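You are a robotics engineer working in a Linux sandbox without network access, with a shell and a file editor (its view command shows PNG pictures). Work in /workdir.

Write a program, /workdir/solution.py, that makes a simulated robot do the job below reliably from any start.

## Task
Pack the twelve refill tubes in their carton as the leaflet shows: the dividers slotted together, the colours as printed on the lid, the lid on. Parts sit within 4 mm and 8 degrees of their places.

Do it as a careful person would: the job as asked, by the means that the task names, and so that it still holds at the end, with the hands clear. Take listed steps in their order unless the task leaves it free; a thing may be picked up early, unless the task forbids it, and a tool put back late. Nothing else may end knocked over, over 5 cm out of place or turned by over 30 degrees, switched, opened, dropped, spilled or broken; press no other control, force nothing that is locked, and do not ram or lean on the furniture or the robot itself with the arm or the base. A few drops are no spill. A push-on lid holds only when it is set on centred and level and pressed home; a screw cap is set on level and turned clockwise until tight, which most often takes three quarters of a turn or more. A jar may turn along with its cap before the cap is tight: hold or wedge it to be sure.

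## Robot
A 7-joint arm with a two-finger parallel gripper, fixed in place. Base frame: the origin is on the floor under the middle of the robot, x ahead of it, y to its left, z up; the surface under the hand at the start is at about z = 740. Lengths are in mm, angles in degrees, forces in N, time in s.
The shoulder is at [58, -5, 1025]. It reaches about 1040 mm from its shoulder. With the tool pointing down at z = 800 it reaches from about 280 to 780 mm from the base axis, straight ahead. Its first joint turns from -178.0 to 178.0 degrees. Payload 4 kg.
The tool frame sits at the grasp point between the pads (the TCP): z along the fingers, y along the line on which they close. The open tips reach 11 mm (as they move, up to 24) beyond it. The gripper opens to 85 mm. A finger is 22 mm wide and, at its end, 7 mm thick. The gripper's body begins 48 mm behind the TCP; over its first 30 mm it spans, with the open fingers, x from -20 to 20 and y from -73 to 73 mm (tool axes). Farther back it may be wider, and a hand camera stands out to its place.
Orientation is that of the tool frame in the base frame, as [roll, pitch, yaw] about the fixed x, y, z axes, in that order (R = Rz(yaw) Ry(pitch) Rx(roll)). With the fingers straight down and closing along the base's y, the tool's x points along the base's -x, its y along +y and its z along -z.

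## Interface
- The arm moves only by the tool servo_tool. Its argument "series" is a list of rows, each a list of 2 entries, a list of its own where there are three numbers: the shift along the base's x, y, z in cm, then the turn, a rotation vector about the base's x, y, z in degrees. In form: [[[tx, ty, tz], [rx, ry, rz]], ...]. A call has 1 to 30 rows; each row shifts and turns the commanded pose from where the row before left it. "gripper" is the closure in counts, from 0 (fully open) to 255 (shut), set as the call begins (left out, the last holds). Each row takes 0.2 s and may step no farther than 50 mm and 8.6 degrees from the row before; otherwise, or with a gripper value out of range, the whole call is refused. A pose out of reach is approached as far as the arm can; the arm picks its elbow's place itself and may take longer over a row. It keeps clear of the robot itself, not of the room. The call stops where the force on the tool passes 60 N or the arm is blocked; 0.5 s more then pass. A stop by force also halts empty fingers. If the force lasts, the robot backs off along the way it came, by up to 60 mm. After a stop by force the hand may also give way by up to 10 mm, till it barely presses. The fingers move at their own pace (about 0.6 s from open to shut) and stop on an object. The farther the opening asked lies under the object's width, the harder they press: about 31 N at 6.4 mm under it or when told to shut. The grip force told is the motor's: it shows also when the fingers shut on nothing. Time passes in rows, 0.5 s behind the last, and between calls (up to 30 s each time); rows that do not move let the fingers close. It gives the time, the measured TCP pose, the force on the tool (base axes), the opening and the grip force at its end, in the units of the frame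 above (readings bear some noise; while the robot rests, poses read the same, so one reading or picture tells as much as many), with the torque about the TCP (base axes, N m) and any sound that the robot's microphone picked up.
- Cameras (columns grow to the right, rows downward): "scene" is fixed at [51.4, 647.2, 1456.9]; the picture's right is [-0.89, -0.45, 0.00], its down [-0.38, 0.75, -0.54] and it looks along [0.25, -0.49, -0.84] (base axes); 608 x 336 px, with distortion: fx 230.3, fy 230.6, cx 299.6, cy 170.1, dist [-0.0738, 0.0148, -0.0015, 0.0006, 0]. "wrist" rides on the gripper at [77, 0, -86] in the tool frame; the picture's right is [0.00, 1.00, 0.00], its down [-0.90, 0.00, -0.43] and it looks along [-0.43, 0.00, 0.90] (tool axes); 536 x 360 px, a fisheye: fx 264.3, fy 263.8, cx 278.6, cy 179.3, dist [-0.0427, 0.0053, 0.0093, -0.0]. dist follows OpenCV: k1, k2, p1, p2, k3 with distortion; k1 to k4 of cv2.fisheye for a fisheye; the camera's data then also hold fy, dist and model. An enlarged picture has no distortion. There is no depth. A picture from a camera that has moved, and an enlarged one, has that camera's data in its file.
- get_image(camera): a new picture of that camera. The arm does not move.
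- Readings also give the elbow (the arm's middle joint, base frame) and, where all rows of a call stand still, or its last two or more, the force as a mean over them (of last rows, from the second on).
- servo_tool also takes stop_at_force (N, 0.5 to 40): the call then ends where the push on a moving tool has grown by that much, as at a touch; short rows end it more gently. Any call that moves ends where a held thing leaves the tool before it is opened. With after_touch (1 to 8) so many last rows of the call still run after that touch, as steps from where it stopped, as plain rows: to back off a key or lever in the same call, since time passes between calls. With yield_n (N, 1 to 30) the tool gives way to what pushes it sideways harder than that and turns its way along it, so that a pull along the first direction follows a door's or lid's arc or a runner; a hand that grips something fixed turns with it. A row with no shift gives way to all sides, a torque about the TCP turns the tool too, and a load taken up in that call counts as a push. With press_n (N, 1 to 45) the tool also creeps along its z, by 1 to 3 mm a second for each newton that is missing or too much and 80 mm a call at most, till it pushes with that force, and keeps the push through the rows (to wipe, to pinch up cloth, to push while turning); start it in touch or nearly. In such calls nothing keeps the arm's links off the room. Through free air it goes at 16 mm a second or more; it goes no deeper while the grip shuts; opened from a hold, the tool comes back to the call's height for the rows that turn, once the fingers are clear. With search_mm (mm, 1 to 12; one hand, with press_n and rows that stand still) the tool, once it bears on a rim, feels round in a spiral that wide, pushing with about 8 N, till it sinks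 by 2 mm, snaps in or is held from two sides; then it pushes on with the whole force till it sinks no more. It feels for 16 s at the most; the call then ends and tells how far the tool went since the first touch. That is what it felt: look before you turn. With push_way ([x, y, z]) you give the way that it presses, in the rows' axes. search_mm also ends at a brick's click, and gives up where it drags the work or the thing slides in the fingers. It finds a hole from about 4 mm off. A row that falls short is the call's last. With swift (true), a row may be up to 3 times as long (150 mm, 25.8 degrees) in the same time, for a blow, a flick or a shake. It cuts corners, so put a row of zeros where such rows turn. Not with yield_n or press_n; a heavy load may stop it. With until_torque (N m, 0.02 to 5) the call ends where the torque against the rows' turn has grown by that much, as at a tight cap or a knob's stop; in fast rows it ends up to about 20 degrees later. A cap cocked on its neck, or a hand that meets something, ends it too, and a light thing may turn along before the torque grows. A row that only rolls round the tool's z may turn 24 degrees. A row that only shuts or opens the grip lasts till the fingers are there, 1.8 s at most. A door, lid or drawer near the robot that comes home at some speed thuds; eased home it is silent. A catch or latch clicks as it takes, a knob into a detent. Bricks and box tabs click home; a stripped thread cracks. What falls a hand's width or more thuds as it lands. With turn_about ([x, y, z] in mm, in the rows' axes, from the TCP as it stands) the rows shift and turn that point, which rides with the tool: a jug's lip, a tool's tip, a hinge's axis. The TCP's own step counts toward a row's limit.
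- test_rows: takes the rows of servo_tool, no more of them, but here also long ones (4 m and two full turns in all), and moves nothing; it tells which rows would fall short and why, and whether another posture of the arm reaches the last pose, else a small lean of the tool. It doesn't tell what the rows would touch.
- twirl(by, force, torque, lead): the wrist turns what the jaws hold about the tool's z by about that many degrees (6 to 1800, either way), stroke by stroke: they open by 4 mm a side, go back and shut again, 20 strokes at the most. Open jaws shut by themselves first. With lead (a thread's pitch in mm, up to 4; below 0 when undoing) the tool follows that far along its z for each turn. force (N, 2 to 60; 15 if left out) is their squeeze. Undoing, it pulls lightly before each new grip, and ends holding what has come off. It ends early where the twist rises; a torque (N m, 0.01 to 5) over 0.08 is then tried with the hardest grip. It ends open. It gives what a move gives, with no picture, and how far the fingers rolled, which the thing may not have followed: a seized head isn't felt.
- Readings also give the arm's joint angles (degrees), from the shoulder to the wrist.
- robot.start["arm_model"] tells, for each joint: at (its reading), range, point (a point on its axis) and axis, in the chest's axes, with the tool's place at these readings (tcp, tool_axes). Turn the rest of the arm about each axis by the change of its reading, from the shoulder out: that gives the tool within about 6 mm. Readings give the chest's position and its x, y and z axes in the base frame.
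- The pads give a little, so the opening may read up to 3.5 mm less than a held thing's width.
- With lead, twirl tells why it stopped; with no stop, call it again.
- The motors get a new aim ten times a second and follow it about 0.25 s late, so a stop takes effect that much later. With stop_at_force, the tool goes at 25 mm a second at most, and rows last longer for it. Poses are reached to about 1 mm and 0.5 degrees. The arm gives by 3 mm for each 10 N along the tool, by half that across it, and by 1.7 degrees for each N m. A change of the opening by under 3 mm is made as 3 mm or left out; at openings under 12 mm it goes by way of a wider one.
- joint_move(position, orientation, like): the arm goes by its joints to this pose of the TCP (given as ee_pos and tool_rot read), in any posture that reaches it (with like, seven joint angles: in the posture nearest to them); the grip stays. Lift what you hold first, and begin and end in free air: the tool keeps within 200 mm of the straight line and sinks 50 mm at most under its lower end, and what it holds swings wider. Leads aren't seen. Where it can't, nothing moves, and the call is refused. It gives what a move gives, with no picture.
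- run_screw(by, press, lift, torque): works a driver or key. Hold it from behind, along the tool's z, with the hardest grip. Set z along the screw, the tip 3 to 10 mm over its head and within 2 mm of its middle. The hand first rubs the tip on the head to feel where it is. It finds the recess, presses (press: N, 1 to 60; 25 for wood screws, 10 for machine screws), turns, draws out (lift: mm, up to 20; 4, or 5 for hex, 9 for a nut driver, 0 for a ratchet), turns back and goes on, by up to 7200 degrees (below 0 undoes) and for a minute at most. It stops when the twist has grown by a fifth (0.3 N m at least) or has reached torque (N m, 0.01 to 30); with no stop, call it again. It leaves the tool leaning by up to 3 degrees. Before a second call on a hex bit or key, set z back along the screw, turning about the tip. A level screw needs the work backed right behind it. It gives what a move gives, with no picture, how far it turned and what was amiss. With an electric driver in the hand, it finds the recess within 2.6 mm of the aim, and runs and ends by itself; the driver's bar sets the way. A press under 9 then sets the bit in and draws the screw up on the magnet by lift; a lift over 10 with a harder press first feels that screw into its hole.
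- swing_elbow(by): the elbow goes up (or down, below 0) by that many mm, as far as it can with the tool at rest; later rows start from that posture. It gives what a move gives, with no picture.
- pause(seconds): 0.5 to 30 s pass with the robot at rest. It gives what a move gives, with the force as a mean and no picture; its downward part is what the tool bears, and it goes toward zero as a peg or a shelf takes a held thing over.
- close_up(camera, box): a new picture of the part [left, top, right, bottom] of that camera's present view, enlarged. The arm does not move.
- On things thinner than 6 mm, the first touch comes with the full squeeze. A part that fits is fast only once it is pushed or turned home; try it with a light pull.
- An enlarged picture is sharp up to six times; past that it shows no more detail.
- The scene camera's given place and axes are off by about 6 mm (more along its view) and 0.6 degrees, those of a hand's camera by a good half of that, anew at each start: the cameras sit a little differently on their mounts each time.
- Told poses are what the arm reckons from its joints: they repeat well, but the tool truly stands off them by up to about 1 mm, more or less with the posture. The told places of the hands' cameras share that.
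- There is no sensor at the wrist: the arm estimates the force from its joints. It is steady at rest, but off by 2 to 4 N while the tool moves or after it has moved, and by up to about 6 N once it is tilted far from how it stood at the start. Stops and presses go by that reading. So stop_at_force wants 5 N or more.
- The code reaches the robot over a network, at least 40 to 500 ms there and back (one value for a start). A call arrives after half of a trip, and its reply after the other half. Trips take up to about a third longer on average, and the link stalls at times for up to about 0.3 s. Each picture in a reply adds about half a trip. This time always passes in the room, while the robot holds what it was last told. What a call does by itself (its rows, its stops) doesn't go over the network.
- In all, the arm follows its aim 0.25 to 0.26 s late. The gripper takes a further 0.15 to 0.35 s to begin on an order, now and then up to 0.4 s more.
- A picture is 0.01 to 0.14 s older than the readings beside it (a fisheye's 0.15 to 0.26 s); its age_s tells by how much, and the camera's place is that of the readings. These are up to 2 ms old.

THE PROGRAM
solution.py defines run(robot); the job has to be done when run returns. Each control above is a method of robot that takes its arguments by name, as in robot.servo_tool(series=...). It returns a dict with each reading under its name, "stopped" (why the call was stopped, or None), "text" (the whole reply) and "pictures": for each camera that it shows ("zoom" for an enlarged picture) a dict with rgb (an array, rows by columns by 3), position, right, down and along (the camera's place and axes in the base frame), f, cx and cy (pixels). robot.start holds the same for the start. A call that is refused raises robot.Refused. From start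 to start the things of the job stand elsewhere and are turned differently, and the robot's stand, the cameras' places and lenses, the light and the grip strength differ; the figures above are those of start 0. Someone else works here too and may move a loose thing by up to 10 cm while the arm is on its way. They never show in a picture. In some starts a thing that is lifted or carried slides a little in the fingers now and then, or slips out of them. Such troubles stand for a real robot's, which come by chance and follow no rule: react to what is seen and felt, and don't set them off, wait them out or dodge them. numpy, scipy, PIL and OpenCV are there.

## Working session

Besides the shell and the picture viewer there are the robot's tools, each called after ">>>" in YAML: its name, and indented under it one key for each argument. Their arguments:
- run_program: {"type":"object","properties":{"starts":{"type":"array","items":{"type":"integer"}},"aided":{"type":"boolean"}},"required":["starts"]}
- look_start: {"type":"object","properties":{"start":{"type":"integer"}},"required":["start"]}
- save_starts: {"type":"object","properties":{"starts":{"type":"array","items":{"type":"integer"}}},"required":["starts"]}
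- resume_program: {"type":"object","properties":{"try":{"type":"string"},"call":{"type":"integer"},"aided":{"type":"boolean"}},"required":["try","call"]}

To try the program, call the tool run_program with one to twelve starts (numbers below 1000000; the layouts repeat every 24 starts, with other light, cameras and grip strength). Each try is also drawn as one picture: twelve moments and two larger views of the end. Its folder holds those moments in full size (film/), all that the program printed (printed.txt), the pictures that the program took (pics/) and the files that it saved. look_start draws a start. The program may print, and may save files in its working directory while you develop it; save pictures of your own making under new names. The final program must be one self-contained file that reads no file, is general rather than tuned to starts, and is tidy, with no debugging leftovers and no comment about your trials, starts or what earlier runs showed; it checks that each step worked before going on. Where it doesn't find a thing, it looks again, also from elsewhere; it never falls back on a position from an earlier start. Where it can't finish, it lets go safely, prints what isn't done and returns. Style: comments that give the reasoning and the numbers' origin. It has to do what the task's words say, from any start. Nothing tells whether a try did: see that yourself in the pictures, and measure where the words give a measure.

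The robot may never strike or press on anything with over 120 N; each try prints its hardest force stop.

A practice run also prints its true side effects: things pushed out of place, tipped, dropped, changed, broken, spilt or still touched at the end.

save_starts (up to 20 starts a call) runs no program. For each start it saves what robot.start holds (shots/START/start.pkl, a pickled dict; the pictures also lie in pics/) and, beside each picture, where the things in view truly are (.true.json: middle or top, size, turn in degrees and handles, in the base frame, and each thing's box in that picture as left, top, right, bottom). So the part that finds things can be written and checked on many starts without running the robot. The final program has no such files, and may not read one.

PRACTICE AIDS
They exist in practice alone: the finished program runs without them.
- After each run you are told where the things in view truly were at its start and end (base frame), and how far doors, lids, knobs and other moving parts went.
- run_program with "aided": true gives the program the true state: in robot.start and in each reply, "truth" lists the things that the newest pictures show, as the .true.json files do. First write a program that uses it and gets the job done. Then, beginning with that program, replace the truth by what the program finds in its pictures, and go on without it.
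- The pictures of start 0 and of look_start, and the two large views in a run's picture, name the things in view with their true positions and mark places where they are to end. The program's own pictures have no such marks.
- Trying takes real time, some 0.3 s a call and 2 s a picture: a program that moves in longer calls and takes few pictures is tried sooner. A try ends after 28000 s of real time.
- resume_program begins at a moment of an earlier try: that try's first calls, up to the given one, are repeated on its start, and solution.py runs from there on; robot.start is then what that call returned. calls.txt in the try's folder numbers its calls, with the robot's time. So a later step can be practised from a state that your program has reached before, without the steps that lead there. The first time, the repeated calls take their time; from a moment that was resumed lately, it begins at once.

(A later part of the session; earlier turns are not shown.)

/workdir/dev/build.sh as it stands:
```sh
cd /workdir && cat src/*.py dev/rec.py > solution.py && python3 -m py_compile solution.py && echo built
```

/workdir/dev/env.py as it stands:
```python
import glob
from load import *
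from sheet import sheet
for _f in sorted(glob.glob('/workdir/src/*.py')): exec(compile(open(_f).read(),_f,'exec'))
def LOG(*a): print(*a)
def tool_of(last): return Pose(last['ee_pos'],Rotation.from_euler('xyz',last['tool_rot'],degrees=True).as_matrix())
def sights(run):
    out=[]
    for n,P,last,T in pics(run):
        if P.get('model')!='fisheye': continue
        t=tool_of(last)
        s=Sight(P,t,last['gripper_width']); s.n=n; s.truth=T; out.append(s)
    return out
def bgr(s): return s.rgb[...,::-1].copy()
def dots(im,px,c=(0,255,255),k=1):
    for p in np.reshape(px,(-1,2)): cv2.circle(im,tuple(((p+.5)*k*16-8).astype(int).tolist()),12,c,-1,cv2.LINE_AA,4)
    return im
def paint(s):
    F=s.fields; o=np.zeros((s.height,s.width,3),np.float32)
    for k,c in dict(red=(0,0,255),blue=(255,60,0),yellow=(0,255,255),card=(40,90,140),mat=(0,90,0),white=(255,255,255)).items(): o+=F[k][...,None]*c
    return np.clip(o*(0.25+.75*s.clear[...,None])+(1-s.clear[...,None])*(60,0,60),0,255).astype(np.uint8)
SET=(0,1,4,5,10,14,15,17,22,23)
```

```bash
cd /workdir; cat src/j_bench.py src/h_arm.py
```

```text
# ---------------------------------------------------------------- what is on the table, and ways between

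class Bench:
    """What is known of the table and the hand's load, and the poses and ways that keep the hand clear."""

    def __init__(self, reach):
        self.reach, self.table = reach, TABLE
        self.carton, self.leaflet, self.lid = Carton(self), Leaflet(self), Lid(self)
        self.racks = Rack(self, 30.0, 80.0), Rack(self, 75.0, 17.0)
        self.dividers = [Divider(self, self.racks[0], SHORT, k * RACK_PITCH) for k in range(-2, 3)]
        self.dividers.append(Divider(self, self.racks[1], LONG, 0.0))
        self.tubes = [Tube(self, colour) for colour in COLOURS for _ in range(4)]
        self.parts = self.dividers + self.tubes + [self.lid]
        self.bare = np.zeros((0, 3))
        self.held = self.grip = None

    def loose(self, colour=None):
        return [tube for tube in self.tubes if colour in (None, tube.colour) and not tube.packed]

    def packed_at(self, place):
        return any(part.packed and part.place is place for part in self.parts)

    def obstacles(self, *without):
        """Points on all else; a thing that is missed in a picture may yet be where it was."""
        things = [thing for thing in self.parts + [self.carton, self.leaflet, *self.racks]
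                  if thing.pose and not thing.lost and thing not in (self.held, *without)]
        return np.vstack([np.zeros((0, 3))] + [thing.now()(thing.shape) for thing in things])

    def note_bare_mat(self, sights, plan):
        """Spots in easy reach where something could be set down."""
        mat = plan.mean_under(plan.colour(sights, self.table, "mat"), sheet_of(30, 30), 0)
        spots = plan.xy[::8, ::8][mat[::8, ::8] > 0.8]
        self.bare = np.array([(*xy, self.table) for xy in spots if 400 < self.reach.polar(xy)[0] < 600]).reshape(-1, 3)

    def free_spots(self, part, count=4):
        """The bare spots with most room, up to the 100 mm that a leaning hand needs; near ones first."""
        room = cKDTree(self.obstacles(part)[:, :2]).query(self.bare[:, :2])[0].clip(0, 100)
        spots = []
        for spot in self.bare[np.argsort(np.linalg.norm(self.bare - self.carton.pose.p, axis=1) / 8 - room)]:
            if len(spots) < count and all(np.linalg.norm(spot - other) > 60 for other in spots):
                spots.append(spot)
        return spots

    def room(self, tool, opening, points):
        """The gap between the hand and the points; the fingertips may just touch the table."""
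        boxes = hand_boxes(opening)
        near = points[np.linalg.norm(points - tool((0, 0, -90)), axis=1) < 200]
        return min(clearance(boxes, tool, near), lowest(boxes, tool) - self.table + 2)

    def raised(self, tool, opening, part=None, grip=None):
        """The pose straight above at which the hand passes 18 mm over the carton's rim, and its load 32 mm,
        as that may slide down by 23."""
        low = lowest(hand_boxes(opening), tool) - 18
        if part:
            low = min(low, lowest(part.body, tool * grip.inverse()) - 32)
        return tool.shifted(UP * (self.table + CARTON[2] - low))

    def lifted(self, tool, opening):
        """At least as high as that, with what the hand holds now."""
        return max(tool, self.raised(tool, opening, self.held, self.grip), key=lambda pose: pose.p[2])

    def strain(self, *tools):
        """A cost for postures near the arm's limits, infinite beyond them."""
        cost = 0.0
        for tool in tools:
            if not self.reach.allows(tool):
                return np.inf
            spare, _, twist, bend, roll = self.reach.posture(tool)
            cost = max(cost, (roll / 105) ** 4 + (twist / 70) ** 4 + 0.15 * max(25 - spare, 0) + 0.3 * max(25 - bend, 0))
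        return cost

    def way_in(self, part, pose, grip):
        """Where the hand looks at a part from, where it begins the last stretch, and where it grips."""
        tool = pose * grip
        near = tool.shifted(30 * part.approach(pose, grip))
        return self.raised(near, grip.spread).shifted(UP * part.look_from), near, tool

    def around(self, part):
        """What the hand has to keep clear of when it takes a part; a racked one's grips allow for the rack."""
        return self.obstacles(part, *[part.rack] if isinstance(part, Divider) and part.racked else [])

    def best_take(self, part, pose, grip, points, limit):
        """From which side to apply a grip, as (cost, grip); (limit, None) if no side costs less."""
        options = []
        for angle in part.turns(pose):
            turned = grip.at(Pose.flat(0, 0, 0, angle) * grip)
            if self.reach.allows(pose * turned):
                way = self.way_in(part, pose, turned)
                options.append((self.strain(*way, self.raised(way[2], grip.width, part, turned)), turned, way))
        best = (limit, None)
        for cost, turned, way in sorted(options, key=lambda option: option[0]):
            if cost >= best[0]:
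                break
            gap = min(self.room(tool, grip.spread, points) for tool in way[1:])
            cost += 1.5 * max(7 - gap, 0)
            if gap > 0.5 and cost < best[0]:
                best = (cost, turned)
        return best

    def best_put(self, part, grip, targets, drop, limit=np.inf):
        """How to set a held part on one of the targets, as (cost, the target as the part is turned for it, the
        height over it, `drop` at most, at which the fingers still have room to open)."""
        points, options = self.obstacles(part), []
        for target in targets:
            for turned in (spun(target, angle) for angle in part.turns(target)):
                if self.reach.allows(turned * grip):
                    options.append((self.strain(turned * grip, self.raised(turned * grip, grip.width, part, grip)), turned))
        best = (limit, None, None)
        for cost, target in sorted(options, key=lambda option: option[0]):
            def fits(height):
                return self.room((target * grip).shifted(UP * height), grip.release, points) > 1.5
            heights = [height for height in np.arange(drop, -0.1, -1) if cost + 0.5 * height < best[0]]
            if heights and fits(heights[0]):
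                height = heights[bisect_left(heights, True, key=lambda height: not fits(height)) - 1]
                best = (cost + 0.5 * height, target, height)
        return best

    def plan(self, part, pose, targets, drop):
        """The grip that serves best both to take the part from a pose and to put it on one of the targets."""
        points = self.around(part) if pose is part.pose else self.obstacles(part)
        least, best = np.inf, None
        for cost, grip in sorted(part.grips(pose), key=lambda option: option[0]):
            if cost >= least:
                break
            taking, turned = self.best_take(part, pose, grip, points, least - cost)
            if turned:
                putting, target, _ = self.best_put(part, part.settled(turned), targets, drop, least - cost - taking)
                if target:
                    least, best = cost + taking + putting, turned
        LOG('plan', part.name, pose, least, best and np.round(lean_and_yaw(best.R)[0]), best and best.p)
        return best

    def rests(self, part):
        """Lists of places to set a part down, each with the drop it allows: first those from which it can be
        packed, then those from which it can be brought to the first."""
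        ready, halfway = part.rests()
        yield ready, 1.0
        points = self.obstacles(part)
        yield [pose for pose in halfway if clearance(part.body, pose, points) > -1 and self.plan(part, pose, ready, 1.0)], 9.0

    def best_touch(self, part, shift):
        """The hand's pose with its shut tips on a part's top, and the stroke that it can make from there toward
        the shift; (None, None) if there is none."""
        points, top, best = self.obstacles(part), part.top(), (np.inf, None, None)
        for cost, axes, stroke in part.strokes(shift):
            tool = Grip(Pose(top - axes[:, 2] * tip_reach(0), axes), 0, 0, 0).down_to(top[2])
            cost += self.strain(tool, tool.shifted(stroke), self.raised(tool, 0))
            if cost < best[0]:
                gap = min(self.room(pose, 0, points) for pose in (tool, tool.shifted(stroke)))
                cost += 1.5 * max(7 - gap, 0)
                if gap > 0.5 and cost < best[0]:
                    best = (cost, tool, stroke)
        return best[1:]

    def ways_out(self, part):
        """Level shifts of 70 mm that drag a part into nothing, those toward room and easy reach first."""
        points, options = self.obstacles(part), []
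        for shift in (70 * heading(angle) for angle in range(0, 360, 20)):
            gaps = [clearance(part.body, part.pose.shifted(share * shift), points) for share in np.linspace(0, 1, 6)]
            if min(gaps) > min(gaps[0], 5) - 1:
                options.append((abs(self.reach.polar(part.top() + shift)[0] - 550) - min(gaps[-1], 40), shift))
        return [shift for _, shift in sorted(options, key=lambda option: option[0])]

    def gap_to_all(self, opening):
        """A function that gives, for a raised pose of the hand, the gap that it and its load keep to all else."""
        part, grip = self.held, self.grip
        points = self.obstacles(part)
        tall = points[points[:, 2] > self.table + CARTON[2] + 5]

        def gap(tool):
            load = clearance(part.body, tool * grip.inverse(), tall) if part else np.inf
            return min(self.room(tool, opening, points), load)
        return gap

    def outlook(self, radius, azimuth):
        """The hand's pose for a wide view. The camera looks 25 degrees back along the hand; the lean swings it
        outward. Nearer than 380 mm the upper arm would stand upright, where joints 1 and 3 line up; higher, or
        farther to the left, the forearm would meet the post on the robot's stand."""
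        azimuth = np.clip(azimuth, -110, 100)
        lean, height = (np.interp(radius, (380, 540), span) for span in ((0, 35), (280, 320)))
        return Pose(self.reach.point(max(radius, 380), azimuth, self.table + height), hand_axes(azimuth, lean, azimuth))

    def viewpoint(self, sights):
        """A new place near the last sight's from which a side and an end of the carton will show past the load."""
        sight, gap = sights[-1], self.gap_to_all(sights[-1].opening)
        rims = [self.carton.pose(edges.points) for edges in carton_outline()]

        def cost(shift):
            seen = [sight.sees(rim - shift).sum() for rim in rims]
            return np.linalg.norm(shift) / 15 - min(sum(seen[:2]), 50) - 3 * min(max(seen[2:]), 20)

        ticks = range(-180, 181, 30)
        spots = (sight.tool.shifted(shift) for shift in sorted(product(ticks, ticks, (0, 40)), key=cost))
        return next((spot for spot in spots if all(np.linalg.norm(spot.p - s.tool.p) > 50 for s in sights)
                     and self.reach.allows(spot, 3) and gap(spot) > 12), sight.tool)

    def way_across(self, arm, start, end):
        """Poses between two raised ones; drawn in toward the robot where the leaflet is in the way, and higher
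        where a leaning hand would come into line with the forearm."""
        gap = self.gap_to_all(arm.opening)

        def detour(tool, inward, upward):
            radius, azimuth = self.reach.polar(tool.p)
            height = max(tool.p[2], min(tool.p[2] + upward, self.table + 320))
            return Pose(self.reach.point(max(radius - inward, min(radius, 420)), azimuth, height), tool.R)

        wanted, ways = min(15.0, gap(start), gap(end)) - 1, []
        for by in sorted(product((0, 50, 100, 170, 250), (0, 70, 150, 230)), key=sum):
            a, b = detour(start, *by), detour(end, *by)
            poses = [self.lifted(tool, arm.opening) for tool in arm.way(a, b)]
            if any(by):
                poses = arm.way(start, a, arc=False) + poses + arm.way(b, end, arc=False)
            fault = sum(not self.reach.allows(tool, 3) for tool in poses) + max(wanted - min(map(gap, poses)), 0)
            ways.append((fault, poses))
            if not fault:
                break
        if min(w[0] for w in ways): LOG('way fault', [round(float(w[0]), 1) for w in ways])
        return min(ways, key=lambda way: way[0])[1]

# ---------------------------------------------------------------- the arm

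class Reach:
    """Where the arm gets to, from its link lengths; the elbow is taken to point up."""

    def __init__(self, start):
        model = start["arm_model"]
        chest = Pose(start["chest position"], np.array(start["chest axes"]).T)
        point = chest(model["point"])
        self.shoulder = np.append(point[0][:2], point[1][2])
        axis = np.array(model["axis"]) @ chest.R.T
        self.upper = abs((point[3] - point[1]) @ axis[2])
        self.fore = abs((point[5] - point[3]) @ axis[4])
        self.hand = float(np.linalg.norm(chest(model["tcp"]) - point[5]))

    def polar(self, p):
        d = np.asarray(p)[:2] - self.shoulder[:2]
        return float(np.hypot(*d)), bearing(d)

    def point(self, radius, azimuth, z):
        return np.append(self.shoulder[:2] + radius * heading(azimuth)[:2], z)

    def posture(self, tool):
        """Spare length of the stretched arm, and the angles of joints 4 to 7."""
        wrist = tool.p - self.hand * tool.R[:, 2]
        radius, azimuth = self.polar(wrist)
        rise = wrist[2] - self.shoulder[2]
        a, b, span = self.upper, self.fore, np.hypot(radius, rise)
        elbow = np.arccos(np.clip((span ** 2 - a * a - b * b) / (2 * a * b), -1, 1))
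        pitch = np.pi / 2 - np.arctan2(rise, radius) + np.arctan2(a * np.sin(elbow), b + a * np.cos(elbow))
        M = (turn((0, 0, azimuth)) @ turn((0, np.degrees(pitch), 0))).T @ tool.R
        return (a + b - span, np.degrees(elbow), bearing(M[:, 2]), angle_between(M[:, 2], UP),
                wrap(180 - bearing((-M[2, 0], M[2, 1]))))

    def elbow_height(self, tool):
        wrist = tool.p - self.hand * tool.R[:, 2] - self.shoulder
        a, b, span = self.upper, self.fore, np.linalg.norm(wrist)
        lift = np.arccos(np.clip((a * a + span ** 2 - b * b) / (2 * a * span), -1, 1))
        return self.shoulder[2] + a * np.sin(np.arcsin(wrist[2] / span) + lift)

    def allows(self, tool, spare=8.0):
        """Inside the joints' ranges, and off the straight wrist where the servo would flail."""
        left, elbow, twist, bend, roll = self.posture(tool)
        return left >= spare and elbow < 135 and abs(twist) < 115 and 14 < bend < 108 and abs(roll) < 158


class Arm:
    """Moves to absolute poses through servo_tool, and keeps the last readings."""

    STILL = [[0.0, 0.0, 0.0], [0.0, 0.0, 0.0]]

    def __init__(self, robot):
        self.robot = robot
        self.reach = Reach(robot.start)
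        self.last = robot.start

    @property
    def tool(self):
        axes = Rotation.from_euler("xyz", self.last["tool_rot"], degrees=True).as_matrix()
        return Pose(self.last["ee_pos"], axes)

    @property
    def opening(self):
        return self.last["gripper_width"]

    @property
    def flipped(self):
        """Whether the wrist has passed through the straight position, which leaves joint 7 half a turn off."""
        return self.last["joint angles"][5] < 0

    def way(self, start, goal, step=40.0, arc=True):
        """Poses from start to goal: round the shoulder, and turning the way that keeps joint 7 off its stop."""
        (lean0, yaw0), (lean1, yaw1) = lean_and_yaw(start.R), lean_and_yaw(goal.R)
        (r0, a0), (r1, a1) = self.reach.polar(start.p), self.reach.polar(goal.p)
        spin = wrap(yaw1 - yaw0)
        if arc:
            now = self.last["joint angles"][6]
            roll = self.reach.posture(goal)[4] - now - wrap(self.reach.posture(start)[4] - now)
            spin += 360 * round((roll + a1 - a0 - spin) / 360)
        length = max(np.linalg.norm(goal.p - start.p), arc * np.radians(abs(a1 - a0)) * max(r0, r1))
        count = max(length / step, (abs(spin) + np.linalg.norm(lean1 - lean0)) / 7.5)
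        # A long move starts and ends with a row of half the length, so that nothing is jerked.
        shares = np.ones(max(1, int(np.ceil(count - 1e-6))))
        if len(shares) > 2 and step > 10:
            shares = np.concatenate([[0.5], shares[1:], [0.5]])
        poses = []
        for s in np.cumsum(shares) / shares.sum():
            p = start.p + s * (goal.p - start.p)
            if arc:
                p = self.reach.point(r0 + s * (r1 - r0), a0 + s * (a1 - a0), p[2])
            poses.append(Pose(p, turn((0, 0, yaw0 + s * spin)) @ turn(lean0 + s * (lean1 - lean0)) @ FINGERS_DOWN))
        return poses

    def follow(self, poses, rest=1, **options):
        """Runs through the poses; False if the robot stopped or fell short on the way."""
        rows, before = [], self.tool
        for pose in poses:
            rows.append([((pose.p - before.p) / 10).tolist(), turn_of(pose.R @ before.R.T).tolist()])
            before = pose
        rows += [self.STILL] * rest
        for first in range(0, len(rows), 30):
            self.last = self.robot.servo_tool(series=rows[first:first + 30], **options)
            if self.last["stopped"] or np.linalg.norm(self.tool.p - poses[min(first + 29, len(poses) - 1)].p) > 6:
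                return False
        return True

    def straight(self, goal, step=30.0, **options):
        return self.follow(self.way(self.tool, goal, step, arc=False), **options)

    def raise_elbow(self):
        """The servo shares each turn of the hand with the elbow, which so creeps sideways and down."""
        if self.last["elbow"][2] < self.reach.elbow_height(self.tool) - 30:
            self.last = self.robot.swing_elbow(by=300)

    def unwind(self, tool):
        """Goes by the joints to a pose, with the elbow up and the wrist bent the usual way."""
        like = [self.reach.polar(tool.p)[1], 10.0, 0.0, *self.reach.posture(tool)[1:]]
        angles = Rotation.from_matrix(tool.R).as_euler("xyz", degrees=True)
        try:
            self.last = self.robot.joint_move(position=tool.p.tolist(), orientation=angles.tolist(), like=list(map(float, like)))
        except self.robot.Refused as reason:
            print("The joints stay as they are:", reason)

    def grip(self, opening):
        """Counts for an opening, from the gripper's own readings; 0 shuts it with the full squeeze."""
        counts = np.interp(opening, (0, 2.9, 18.0, 33.3, 42.8, 85.1), (255, 245, 200, 155, 128, 0))
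        self.last = self.robot.servo_tool(series=[self.STILL], gripper=int(round(counts)))
```

```bash
cd /workdir; cat src/a_head.py src/b_const.py src/c_geom.py src/c_hand.py; sed -n '640,716p' runs/034_start8/log.txt | cut -c1-220 | grep -v '^    ' | head -60
```

```text
"""Pack twelve refill tubes in their carton: short dividers, long divider, tubes, lid.

Lengths are in mm, angles in degrees, forces in N. Things are found by fitting their
known shapes to the wrist camera's pictures; every part is looked at just before it is
taken, again in the hand over the carton, and once more after it is let go.
"""
from bisect import bisect_left
from copy import copy
from itertools import product

import cv2
import numpy as np
from scipy import ndimage
from scipy.optimize import least_squares
from scipy.spatial import cKDTree
from scipy.spatial.transform import Rotation


# ---------------------------------------------------------------- the parts, measured

TABLE = 740.0                           # as the task gives it; the survey measures it
COLOURS = ("red", "blue", "yellow")
PITCH = 44.0                            # between grooves, between cells, between the lid's dots
CARTON = np.array([133.0, 53.0, 70.0])  # half length, half width, height
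RIM = np.array([131.5, 51.5])           # the middle of the wall's cut edge
FLOOR = 3.0                             # the carton's floor over the table
ROW = 22.25                             # a row of cells from the carton's middle
SHORT, LONG = 50.0, 129.5               # half lengths of the dividers
DIVIDER_HEIGHT, DIVIDER_THICKNESS = 40.0, 3.0
NOTCH = 20.0                            # how deep the dividers are slotted
RACK_HEIGHT, RACK_PITCH = 24.0, 32.0    # the dividers' holders, and the spacing of their slots
RACKED = 50.0                           # a racked divider's top over the table
TUBE_RADIUS, TUBE_HEIGHT = 16.0, 60.0   # the cap is the widest part
BODY_RADIUS, LABEL = 14.8, 7.2          # under the cap; the coloured label begins this high
LID = np.array([136.5, 57.0, 27.0])     # half length, half width, height
DOT_ROW, DOT_RADIUS = 30.8, 13.75       # the printed dots
BAR = np.array([41.0, 9.0, 27.0])       # the handle: half length, half width, top over the lid's
CAMERA = np.array([76.9, 0.0, -86.3])   # the wrist camera's told place in the tool frame
MAT = np.array([95.0, 122.0, 108.0])    # the table's green mat in neutral light
LEAFLET = np.array([210.0, 297.0, 27.0])  # an A3 sheet: half width, slant height, lean back in degrees

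# ---------------------------------------------------------------- geometry

UP = np.array([0.0, 0.0, 1.0])
FINGERS_DOWN = np.diag([1.0, -1.0, -1.0])


def wrap(angle, period=360.0):
    return (angle + period / 2) % period - period / 2


def unit(v):
    return v / np.maximum(np.linalg.norm(v, axis=-1, keepdims=True), 1e-9)


def heading(angle):
    return np.array([np.cos(np.radians(angle)), np.sin(np.radians(angle)), 0.0])


def bearing(v):
    return float(np.degrees(np.arctan2(v[1], v[0])))


def turn(vector):
    """Rotation matrix of a rotation vector given in degrees."""
    return cv2.Rodrigues(np.radians(np.asarray(vector, float)))[0]


def turn_of(matrix):
    return np.degrees(Rotation.from_matrix(matrix).as_rotvec())


def angle_between(a, b):
    return float(np.degrees(np.arccos(np.clip(unit(a) @ unit(b), -1, 1))))


class Pose:
    """A place and an orientation; called on points, it carries them to the outer frame."""

    def __init__(self, p=(0, 0, 0), R=np.eye(3)):
        self.p, self.R = np.array(p, float), np.array(R, float)

    @staticmethod
    def flat(x, y, z, yaw):
        return Pose((x, y, z), turn((0, 0, yaw)))

    def __call__(self, points):
        return np.asarray(points, float) @ self.R.T + self.p

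    def __mul__(self, other):
        return Pose(self(other.p), self.R @ other.R)

    def inverse(self):
        return Pose(-self.p @ self.R, self.R.T)

    def local(self, points):
        return (np.asarray(points, float) - self.p) @ self.R

    def shifted(self, by):
        return Pose(self.p + by, self.R)

    def nudged(self, six):
        """Shifted and turned along and about its own axes."""
        return self * Pose(six[:3], turn(six[3:]))

    def moved(self, six):
        """Shifted and turned along and about the outer axes."""
        return Pose(self.p + six[:3], turn(six[3:]) @ self.R)

    @property
    def yaw(self):
        return bearing(self.R[:, 0])

    @property
    def tilt(self):
        return angle_between(self.R[:, 2], UP)


def hand_axes(yaw, lean=0.0, toward=0.0):
    """Tool axes: fingers down, camera on the side `yaw`, tips swung by `lean` `toward` a bearing."""
    return turn(lean * heading(toward - 90)) @ turn((0, 0, yaw)) @ FINGERS_DOWN


def lean_and_yaw(R):
    """The reverse of hand_axes, with the lean as a rotation vector that turns along with the yaw."""
    lean = unit(np.cross(-UP, R[:, 2])) * angle_between(-UP, R[:, 2])
    yaw = bearing(turn(-lean) @ R[:, 0])
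    return lean @ turn((0, 0, yaw)), yaw


# ---------------------------------------------------------------- the hand's shape

def tip_reach(opening):
    """How far the fingertips stand beyond the TCP: they swing on 57 mm links, 11 mm when open."""
    return np.sqrt(57.15 ** 2 - (opening / 2 - 4.9) ** 2) - 32.6


def hand_boxes(opening):
    """The hand as boxes (low corner, high corner) in the tool frame; the camera sees the first nine."""
    tip, y = tip_reach(opening), opening / 2
    finger = [((-11, y, tip - 6.5), (11, y + 7, tip)),
              ((-11, y, tip - 42), (11, y + 13.3, tip - 6.5)),
              ((-19, y, tip - 62), (19, y + 33, tip - 42)),
              ((-19, 0.8 * y, -80), (19, max(y + 33, 63), tip - 62))]
    mirrored = [((x0, -y1, z0), (x1, -y0, z1)) for (x0, y0, z0), (x1, y1, z1) in finger]
    rest = [((-20, -40, -85), (20, 40, -48)),       # palm
            ((-52, -45, -150), (45, 45, -80)),      # motor
            ((45, -18, -130), (102, 18, -76)),      # camera
            ((40, -47, -180), (84, 47, -126)),      # the arm's own camera housing
            ((-50, -50, -350), (50, 50, -150))]     # wrist
    return np.array(finger + mirrored + rest, float)


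def box_corners(low, high):
    return np.array([(x, y, z) for x in (low[0], high[0]) for y in (low[1], high[1]) for z in (low[2], high[2])])


def lowest(boxes, frame):
    """The height of the lowest corner of boxes that ride on a frame."""
    return float(frame.p[2] + np.minimum(boxes[:, 0] * frame.R[2], boxes[:, 1] * frame.R[2]).sum(1).min())


def clearance(boxes, frame, points):
    """The least distance from the points to boxes that ride on `frame`; below 0 inside one."""
    if not len(points):
        return np.inf
    local = frame.local(points)[:, None]
    outside = np.maximum(boxes[:, 0] - local, local - boxes[:, 1])
    return float((np.linalg.norm(np.maximum(outside, 0), axis=-1) + np.minimum(outside.max(-1), 0)).min())
  fit yellow tube [ 0.35 -0.23  0.  ] [0. 0. 0.] [40] [40] True
plan blue tube P[[406.  515.3 841.6]|[-155.5  -89.6   -1.5]] inf None None
plan blue tube P[[310.6 367.  756.9]|[ 93.7  49.5 -93.7]] inf None None
plan blue tube P[[310.6 367.  756.9]|[ 121.7   11.4 -121.7]] 9.5 [  0. -50.   0.] [-13.38  -0.    11.22]
plan blue tube P[[310.6 367.  756.9]|[ 61.3  74.  -61.3]] 9.5 [  0. -50.   0.] [-13.38  -0.    11.22]
plan blue tube P[[250.6 427.  756.9]|[ 86.6  56.2 -86.6]] inf None None
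plan blue tube P[[250.6 427.  756.9]|[ 115.8   21.4 -115.8]] 9.1 [  0. -50.   0.] [-13.38  -0.    11.22]
plan blue tube P[[250.6 427.  756.9]|[ 53.6  77.9 -53.6]] 9.1 [  0. -50.   0.] [-13.38  -0.    11.22]
plan blue tube P[[370.6 307.  756.9]|[ 101.1   41.5 -101.1]] inf None None
plan blue tube P[[370.6 307.  756.9]|[-127.1    0.4  127.1]] 9.7 [  0. -50.   0.] [-13.38  -0.    11.22]
plan blue tube P[[370.6 307.  756.9]|[ 69.5  69.1 -69.5]] 9.7 [  0. -50.   0.] [-13.38  -0.    11.22]
plan blue tube P[[190.6 407.  756.9]|[ 82.2  59.9 -82.2]] inf None None
plan blue tube P[[190.6 407.  756.9]|[ 112.1   27.1 -112.1]] 9.8 [  0. -50.   0.] [-13.38  -0.    11.22]
plan blue tube P[[190.6 407.  756.9]|[ 48.8  80.1 -48.8]] 9.8 [  0. -50.   0.] [-13.38  -0.    11.22]
plan blue tube P[[406.  515.3 841.6]|[-155.5  -89.6   -1.5]] inf None None
plan blue tube P[[406.  515.3 841.6]|[-155.5  -89.6   -1.5]] inf None None
plan blue tube P[[310.6 367.  756.9]|[ 93.7  49.5 -93.7]] inf None None
plan blue tube P[[310.6 367.  756.9]|[ 121.7   11.4 -121.7]] 9.5 [  0. -50.   0.] [-13.38  -0.    11.22]
plan blue tube P[[310.6 367.  756.9]|[ 61.3  74.  -61.3]] 9.5 [  0. -50.   0.] [-13.38  -0.    11.22]
plan blue tube P[[250.6 427.  756.9]|[ 86.6  56.2 -86.6]] inf None None
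plan blue tube P[[250.6 427.  756.9]|[ 115.8   21.4 -115.8]] 9.1 [  0. -50.   0.] [-13.38  -0.    11.22]
plan blue tube P[[250.6 427.  756.9]|[ 53.6  77.9 -53.6]] 9.1 [  0. -50.   0.] [-13.38  -0.    11.22]
plan blue tube P[[370.6 307.  756.9]|[ 101.1   41.5 -101.1]] inf None None
plan blue tube P[[370.6 307.  756.9]|[-127.1    0.4  127.1]] 9.7 [  0. -50.   0.] [-13.38  -0.    11.22]
plan blue tube P[[370.6 307.  756.9]|[ 69.5  69.1 -69.5]] 9.7 [  0. -50.   0.] [-13.38  -0.    11.22]
plan blue tube P[[190.6 407.  756.9]|[ 82.2  59.9 -82.2]] inf None None
plan blue tube P[[190.6 407.  756.9]|[ 112.1   27.1 -112.1]] 9.8 [  0. -50.   0.] [-13.38  -0.    11.22]
plan blue tube P[[190.6 407.  756.9]|[ 48.8  80.1 -48.8]] 9.8 [  0. -50.   0.] [-13.38  -0.    11.22]
plan blue tube P[[406.  515.3 841.6]|[-155.5  -89.6   -1.5]] inf None None
SLIDE blue tube [ 12.16 -68.94   0.  ] [ 12.16 -68.94   0.  ] P[[406.  515.3 895.9]|[155.9  90.    0. ]] (array([0., 0., 0.]), 59.99999999999999)
  #328 servo 1 grip=255 t663 288.0 474.3 1057.1 | -179 -31 64 F 2 0 2 w 0.00 g21 q 33 13 -37 101 16 37 -14 
  #329 servo 10  t666 407.8 517.7 886.4 | 179 0 60 F -3 -7 46 w 0.00 g18 q 45 53 -26 57 22 73 -8 
  #330 servo 2  t667 410.0 520.1 886.6 | 179 0 60 F 0 -1 6 w 0.00 g18 q 45 53 -27 56 22 73 -8 stops so far: 1, the hardest at 69 N | stopped in row 2: the force on the tool passed its limit at 69 N (the readings are from
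UNTANGLE
  #331 servo 4  t669 409.2 519.4 905.0 | 179 0 60 F 2 0 0 w 0.00 g22 q 45 52 -27 55 22 75 -8 stops so far: 1, the hardest at 69 N
  #332 servo 9  t671 361.4 448.4 1065.8 | 179 0 60 F 1 -1 -1 w 0.00 g21 q 41 34 -29 58 16 89 -6 stops so far: 1, the hardest at 69 N
  #333 servo 8  t674 361.6 447.4 1060.7 | -179 -34 55 F 0 0 0 w 0.00 g21 q 30 12 -31 102 15 33 -13 stops so far: 1, the hardest at 69 N
  #334 joint 0 posi=[361.52404013490616, 448.044136250828, 1060.8922312974555] orie=[180.0, -35.0, 56.06909945789152] like=[56.069099457891504, 10.0, 0.0, 103.2461349436201, 4.541547874457378e-15, 31.640337605947433, 0.0
  #335 servo 11  t679 407.1 517.4 886.2 | 179 0 60 F -3 -10 47 w 0.00 g18 q 55 50 -2 58 2 70 3 stops so far: 1, the hardest at 69 N
PRINT Again: the arm did not get through: out of reach
plan blue tube P[[406.  515.3 841.6]|[-155.5  -89.6   -1.5]] inf None None
plan blue tube P[[310.6 367.  756.9]|[ 93.7  49.5 -93.7]] inf None None
plan blue tube P[[310.6 367.  756.9]|[ 121.7   11.4 -121.7]] 9.5 [  0. -50.   0.] [-13.38  -0.    11.22]
plan blue tube P[[310.6 367.  756.9]|[ 61.3  74.  -61.3]] 9.5 [  0. -50.   0.] [-13.38  -0.    11.22]
plan blue tube P[[250.6 427.  756.9]|[ 86.6  56.2 -86.6]] inf None None
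plan blue tube P[[250.6 427.  756.9]|[ 115.8   21.4 -115.8]] 9.1 [  0. -50.   0.] [-13.38  -0.    11.22]
plan blue tube P[[250.6 427.  756.9]|[ 53.6  77.9 -53.6]] 9.1 [  0. -50.   0.] [-13.38  -0.    11.22]
plan blue tube P[[370.6 307.  756.9]|[ 101.1   41.5 -101.1]] inf None None
plan blue tube P[[370.6 307.  756.9]|[-127.1    0.4  127.1]] 9.7 [  0. -50.   0.] [-13.38  -0.    11.22]
plan blue tube P[[370.6 307.  756.9]|[ 69.5  69.1 -69.5]] 9.7 [  0. -50.   0.] [-13.38  -0.    11.22]
plan blue tube P[[190.6 407.  756.9]|[ 82.2  59.9 -82.2]] inf None None
plan blue tube P[[190.6 407.  756.9]|[ 112.1   27.1 -112.1]] 9.8 [  0. -50.   0.] [-13.38  -0.    11.22]
plan blue tube P[[190.6 407.  756.9]|[ 48.8  80.1 -48.8]] 9.8 [  0. -50.   0.] [-13.38  -0.    11.22]
plan blue tube P[[406.  515.3 841.6]|[-155.5  -89.6   -1.5]] inf None None
plan blue tube P[[406.  515.3 841.6]|[-155.5  -89.6   -1.5]] inf None None
plan blue tube P[[310.6 367.  756.9]|[ 93.7  49.5 -93.7]] inf None None
plan blue tube P[[310.6 367.  756.9]|[ 121.7   11.4 -121.7]] 9.5 [  0. -50.   0.] [-13.38  -0.    11.22]
plan blue tube P[[310.6 367.  756.9]|[ 61.3  74.  -61.3]] 9.5 [  0. -50.   0.] [-13.38  -0.    11.22]
plan blue tube P[[250.6 427.  756.9]|[ 86.6  56.2 -86.6]] inf None None
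plan blue tube P[[250.6 427.  756.9]|[ 115.8   21.4 -115.8]] 9.1 [  0. -50.   0.] [-13.38  -0.    11.22]
```

```bash
cd /workdir; cp -r src src_v3; cd dev; cat ed.py; cat t22.py; cat resume.py; cat rec.py | head -80
```

```text
def sub(f,a,b,n=1):
    f='/workdir/src/'+f; s=open(f).read(); assert s.count(a)>=1,(f,a); assert n!=1 or s.count(a)==1,(f,a,s.count(a)); open(f,'w').write(s.replace(a,b))
def between(f,a,z,new):
    f='/workdir/src/'+f; s=open(f).read(); i=s.index(a); j=s.index(z,i); open(f,'w').write(s[:i]+new+s[j:])
# replays the way faults
from env import *
import re,os,time
src=open('/workdir/dev/rec.py').read(); exec(src[src.index('def _things'):src.index('class Rec')])
def packer(run,n):
    C=calls(run); last=[r for m,_,_,r in C if m<=n and 'ee_pos' in r][-1]
    class R: start=C[0][3]
    k=Packer(R); k.arm.last=last
    S=[r for m,_,_,r in C if m==n][0]['state']
    global LOG; L=LOG; LOG=lambda *a:0; _restore(k,S); LOG=L
    return k,C
if __name__=='__main__':
  for run in sorted(os.listdir('/workdir/runs')):
    if run[:3] not in ('024','029'): continue
    L=open(f'/workdir/runs/{run}/log.txt').read().split('\n')
    for i,l in enumerate(L):
        if l.startswith('way fault'):
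            n=int(re.match(r'  #(\d+)',L[i+1]).group(1)); k,C=packer(run,n); k.arm.last=[r for m,_,_,r in C if m<n and 'ee_pos' in r][-1]
            m=n
            while len(C[m][2].get('series',[]))==30: m+=1
            end=tool_of(C[m][3]); b=k.bench; t=time.time()
            print(run,n,l,end=' -> '); P=b.way_across(k.arm,b.lifted(k.arm.tool,k.arm.opening),b.lifted(end,k.arm.opening))
            Q=np.array([k.reach.posture(p) for p in P]); print(len(P),'z',round(max(p.p[2] for p in P)),'min',Q.min(0).round(),'max',Q.max(0).round(),'%.1fs'%(time.time()-t))
# resume.py RUN CALL [hook.py]: builds a solution.py that goes on from that call with the program's state of then
from load import *
import sys,os
run,n=sys.argv[1],int(sys.argv[2]); C=calls(run); os.system('sh /workdir/dev/build.sh')
S=[r for m,_,_,r in C if m==n][0]['state']; st=C[0][3]
if 'arm_model' not in st: st=calls(open(f'/workdir/runs/{run}/solution.py').read().split('#ORIGIN ')[1].split()[0])[0][3]; 
last=[r for m,_,_,r in C if m<=n and 'ee_pos' in r][-1]
keep={k:st[k] for k in ('arm_model','chest position','chest axes')}
keep.update({k:last[k] for k in ('ee_pos','tool_rot','gripper_width','joint angles','elbow','contact_force')})
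hook=open(sys.argv[3]).read() if len(sys.argv)>3 else ''
open('/workdir/solution.py','a').write(f'''
#ORIGIN {run}
_S={S!r}
_rec=Rec.__init__
def _r(s,robot): _rec(s,robot); s.start=dict({keep!r},**robot.start)
Rec.__init__=_r
def HOOK(k): pass
{hook}
def _survey(k): _restore(k,_S); HOOK(k)
Packer.survey=_survey
''')

# ======== development only
import pickle as _pk, time as _tm
_f = open('log.txt', 'w')
def LOG(*a):
    with np.printoptions(precision=2, suppress=True, linewidth=200):
        _f.write(' '.join(('%.2f' % x if isinstance(x, float) and abs(x) < 1 else '%.1f' % x if isinstance(x, float) else 'P[%s|%s]' % (np.round(x.p, 1), np.round(turn_of(x.R), 1)) if isinstance(x, Pose) else str(x)) for x in a) + '\n'); _f.flush()
_P = []
_init = Packer.__init__
def _new(s, robot): _init(s, robot); _P.append(s)
Packer.__init__ = _new
def _things(b): return b.parts + [b.carton, b.leaflet, *b.racks]
def _pp(p): return p and (p.p.tolist(), p.R.tolist())
def _state():
    if not _P: return None
    k = _P[0]; b = k.bench
    return dict(things=[(_pp(t.pose), bool(t.known), bool(t.packed), bool(t.lost), t.places.index(t.place) if getattr(t, 'place', None) else None) for t in _things(b)],
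                colours=b.lid.colours, home=_pp(b.lid.home), table=float(b.table), bare=b.bare.tolist(), mount=k.mount.tolist(), mat=k.mat is not None and k.mat.tolist(),
                held=b.held and b.parts.index(b.held), grip=b.grip and (_pp(b.grip), b.grip.width, b.grip.spread, b.grip.release))
def _restore(k, S):
    b = k.bench; P = lambda p: p and Pose(*p)
    for t, (pose, t.known, t.packed, t.lost, place) in zip(_things(b), S['things']):
        t.pose = P(pose)
        if place is not None: t.place = t.places[place]
    b.lid.colours, b.lid.home, b.table, b.bare = S['colours'], P(S['home']), S['table'], np.array(S['bare'])
    k.mount, k.mat = np.array(S['mount']), np.array(S['mat'])
    if S['held'] is not None: b.held, b.grip = b.parts[S['held']], Grip(P(S['grip'][0]), *S['grip'][1:])
    LOG('mount', k.mount, b.carton.pose)
class Rec:
    def __init__(s, robot):
        s._r = robot; s.start = robot.start; s.Refused = robot.Refused; s.n = 0; s.last = robot.start
        s.f = open('calls.pkl', 'wb'); _pk.dump((0, 'start', {}, dict(robot.start)), s.f); s.f.flush()
    def __getattr__(s, name):
        def call(**kw):
            s.n += 1
            r = getattr(s._r, name)(**kw)
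            _pk.dump((s.n, name, kw, dict(r, state=_state())), s.f); s.f.flush()
            if 'ee_pos' in r:
                extra = [l for l in r['text'].split('\n') if not l.startswith(('time_s', 'ee_pos', 'tool_rot', 'contact_f', 'ft_t', 'gripper_', 'joint', 'elbow', 'chest', 'mean force'))]
                LOG('  #%d' % s.n, name[:5], len(kw.get('series', [])), ' '.join('%s=%s' % (k[:4], v) for k, v in kw.items() if k != 'series'), 't%.0f' % r['time_s'], *r['ee_pos'], '|', *[int(x) for x in r['tool_rot']], 'F', *[int(x) for x in r['contact_force']], 'w', r['gripper_width'], 'g%d' % r['gripper_force'], 'q', *[int(q) for q in r['joint angles']], ' | '.join(e[:110] for e in extra))
            else:
                LOG('  #%d' % s.n, name, kw.get('camera', ''))
            return r
        return call
_run = run
def run(robot):
    import builtins, traceback
    def _p(*a): LOG('PRINT', *a); builtins.print(*a)
    globals()['print'] = _p
    t = _tm.time()
    try: _run(Rec(robot))
    except Exception: LOG(traceback.format_exc()); raise
    finally: LOG('real', _tm.time() - t, 'cpu', _tm.process_time())
```

```bash
cd /workdir; grep -v '^  \|^plan' runs/034_start8/log.txt | sed -n '60,140p' | cut -c1-180; grep -n 'PRINT' runs/034_start8/log.txt | cut -c1-150
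```

```text
hunt blue tube P[[407.8 516.4 839.9]|[-5.7 -4.8 57.5]] 7.2 0.54
hunt blue tube P[[403.3 514.6 842.5]|[-50.8 167.   -1.7]] 174.4 0.58
TAKE blue tube P[[438.4 300.8 770.9]|[0. 0. 0.]] True
HELD 250 blue tube P[[344.3 586.  872.5]|[-0.  -0.2 84.8]]
left blue tube 30.0 30.4
placed [1.44 0.25 0.  ]
TAKE blue tube P[[593.1 166.7 770.9]|[0. 0. 0.]] True
HELD 266 blue tube P[[471.6 400.9 872.4]|[  0.    0.2 -54.2]]
left blue tube 30.0 28.8
placed [ 0.93 -0.44  0.  ]
TAKE red tube P[[505.6 545.7 770.9]|[0. 0. 0.]] True
HELD 283 red tube P[[439.5 430.7 872.8]|[  -0.1    0.2 -154.9]]
left red tube 12.0 12.5
placed [0.2  0.13 0.  ]
TAKE yellow tube P[[532.9 233.4 770.9]|[0. 0. 0.]] True
HELD 299 yellow tube P[[407.2 461.  872.5]|[-0.3  0.3 24.8]]
left yellow tube 23.0 22.8
placed [-0.43  0.39  0.  ]
TAKE yellow tube P[[309.1 419.  770.9]|[0. 0. 0.]] True
HELD 315 yellow tube P[[377.  493.5 872.2]|[  0.   -0.1 -14.8]]
left yellow tube 26.0 26.5
placed False
search carton P[[407.6 491.6 740.9]|[  0.   0. 135.]] 0.56
SLIDE blue tube [ 12.16 -68.94   0.  ] [ 12.16 -68.94   0.  ] P[[406.  515.3 895.9]|[155.9  90.    0. ]] (array([0., 0., 0.]), 59.99999999999999)
UNTANGLE
PRINT Again: the arm did not get through: out of reach
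SLIDE blue tube [ 12.16 -68.94   0.  ] [ 12.16 -68.94   0.  ] P[[406.  515.3 895.9]|[155.9  90.    0. ]] (array([0., 0., 0.]), 59.99999999999999)
UNTANGLE
PRINT Again: the blue tube could not be taken where it lay
search carton P[[411.9 498.6 740.9]|[  0.   0. 135.]] 0.63
hunt blue tube P[[404.9 492.3 817. ]|[ 97.5  72.6 -81.4]] 105.4 0.91
hunt blue tube P[[406.5 496.9 808.8]|[ 88.7  47.6 -84.2]] 88.6 0.85
TAKE blue tube P[[404.2 492.7 814.8]|[ 39.1 -61.7  56.2]] False
SET DOWN blue tube P[[370.6 307.  770.9]|[0. 0. 0.]] 0.00
left 1.7
TAKE blue tube P[[371.8 306.9 770.9]|[0. 0. 0.]] True
HELD 386 blue tube P[[348.8 529.6 872.2]|[-0.1  0.1 14.6]]
left blue tube 22.0 22.6
placed [ 0.12 -0.81  0.  ]
TAKE red tube P[[586.9 283.3 770.9]|[0. 0. 0.]] True
HELD 402 red tube P[[318.3 560.9 872.9]|[ 0.   0.2 95. ]]
left red tube 30.0 30.6
placed [ 0.78 -1.02  0.  ]
inspect [[1.8, 1.1], [0.4, 0.3], [0.1, 0.2], [2.7, 3.6], [0.5, 0.9], [0.7, 1.0], [0.3, 0.5], [2.1, 0.1], [3.2, 2.1], [1.8, 0.0], [2.5, 5.1], [0.6, 0.6]]
SLIDE red tube [-4.49 -0.6   0.  ] [-4.49 -0.6   0.  ] P[[386.7 562.2 828.8]|[179.3  12.   -4.7]] (array([-0.,  3.,  0.]), 7.6555527965158205)
SLIDE yellow tube [-3.72  0.8   0.  ] [-3.72  0.8   0.  ] P[[447.8 497.9 828.8]|[-178.6   19.     4.7]] (array([0., 3., 0.]), -12.140517966400145)
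SLIDE yellow tube [-1.9  -5.36  0.  ] [-1.9  -5.36  0.  ] P[[414.2 536.8 828.8]|[145.6 102.8  -3.8]] (array([-0.,  3.,  0.]), 70.44985311727741)
inspect [[1.5, 1.1], [0.4, 0.4], [0.2, 0.0], [0.5, 0.0], [0.5, 0.9], [0.4, 1.1], [0.1, 0.5], [1.8, 0.2], [0.5, 1.1], [1.7, 0.1], [0.1, 1.2], [0.5, 0.7]]
TAKE lid P[[220.7 778.9 767.9]|[  0.    0.  136.5]] True
way fault [22.0, 19.0, 24.0, 16.0, 20.0, 28.0, 17.0, 11.0, 23.0, 30.0, 14.0, 20.0, 7.0, 24.0, 17.0, 11.0, 20.0, 17.0, 15.0, 16.0]
HELD 458 lid P[[411.2 499.3 869.7]|[ -0.   -0.1 -45.4]]
in hand [-0.28  0.03 -0.37] [0.23 0.02 0.14]
HELD 460 lid P[[260.3 348.9 870.9]|[  0.2  -0.2 -45.2]]
in hand [-0.01 -0.1   0.02] [-0.01  0.02 -0.02]
left lid 0.00 0.26
placed [-0.5  -1.2  -0.17]
PRINT Packed.
real 839.0 cpu 103.5
60:PRINT Again: the short divider slipped out of the fingers
417:PRINT Again: the blue tube slipped out of the fingers
679:PRINT Again: the arm did not get through: out of reach
724:PRINT Again: the blue tube could not be taken where it lay
945:PRINT Packed.
```

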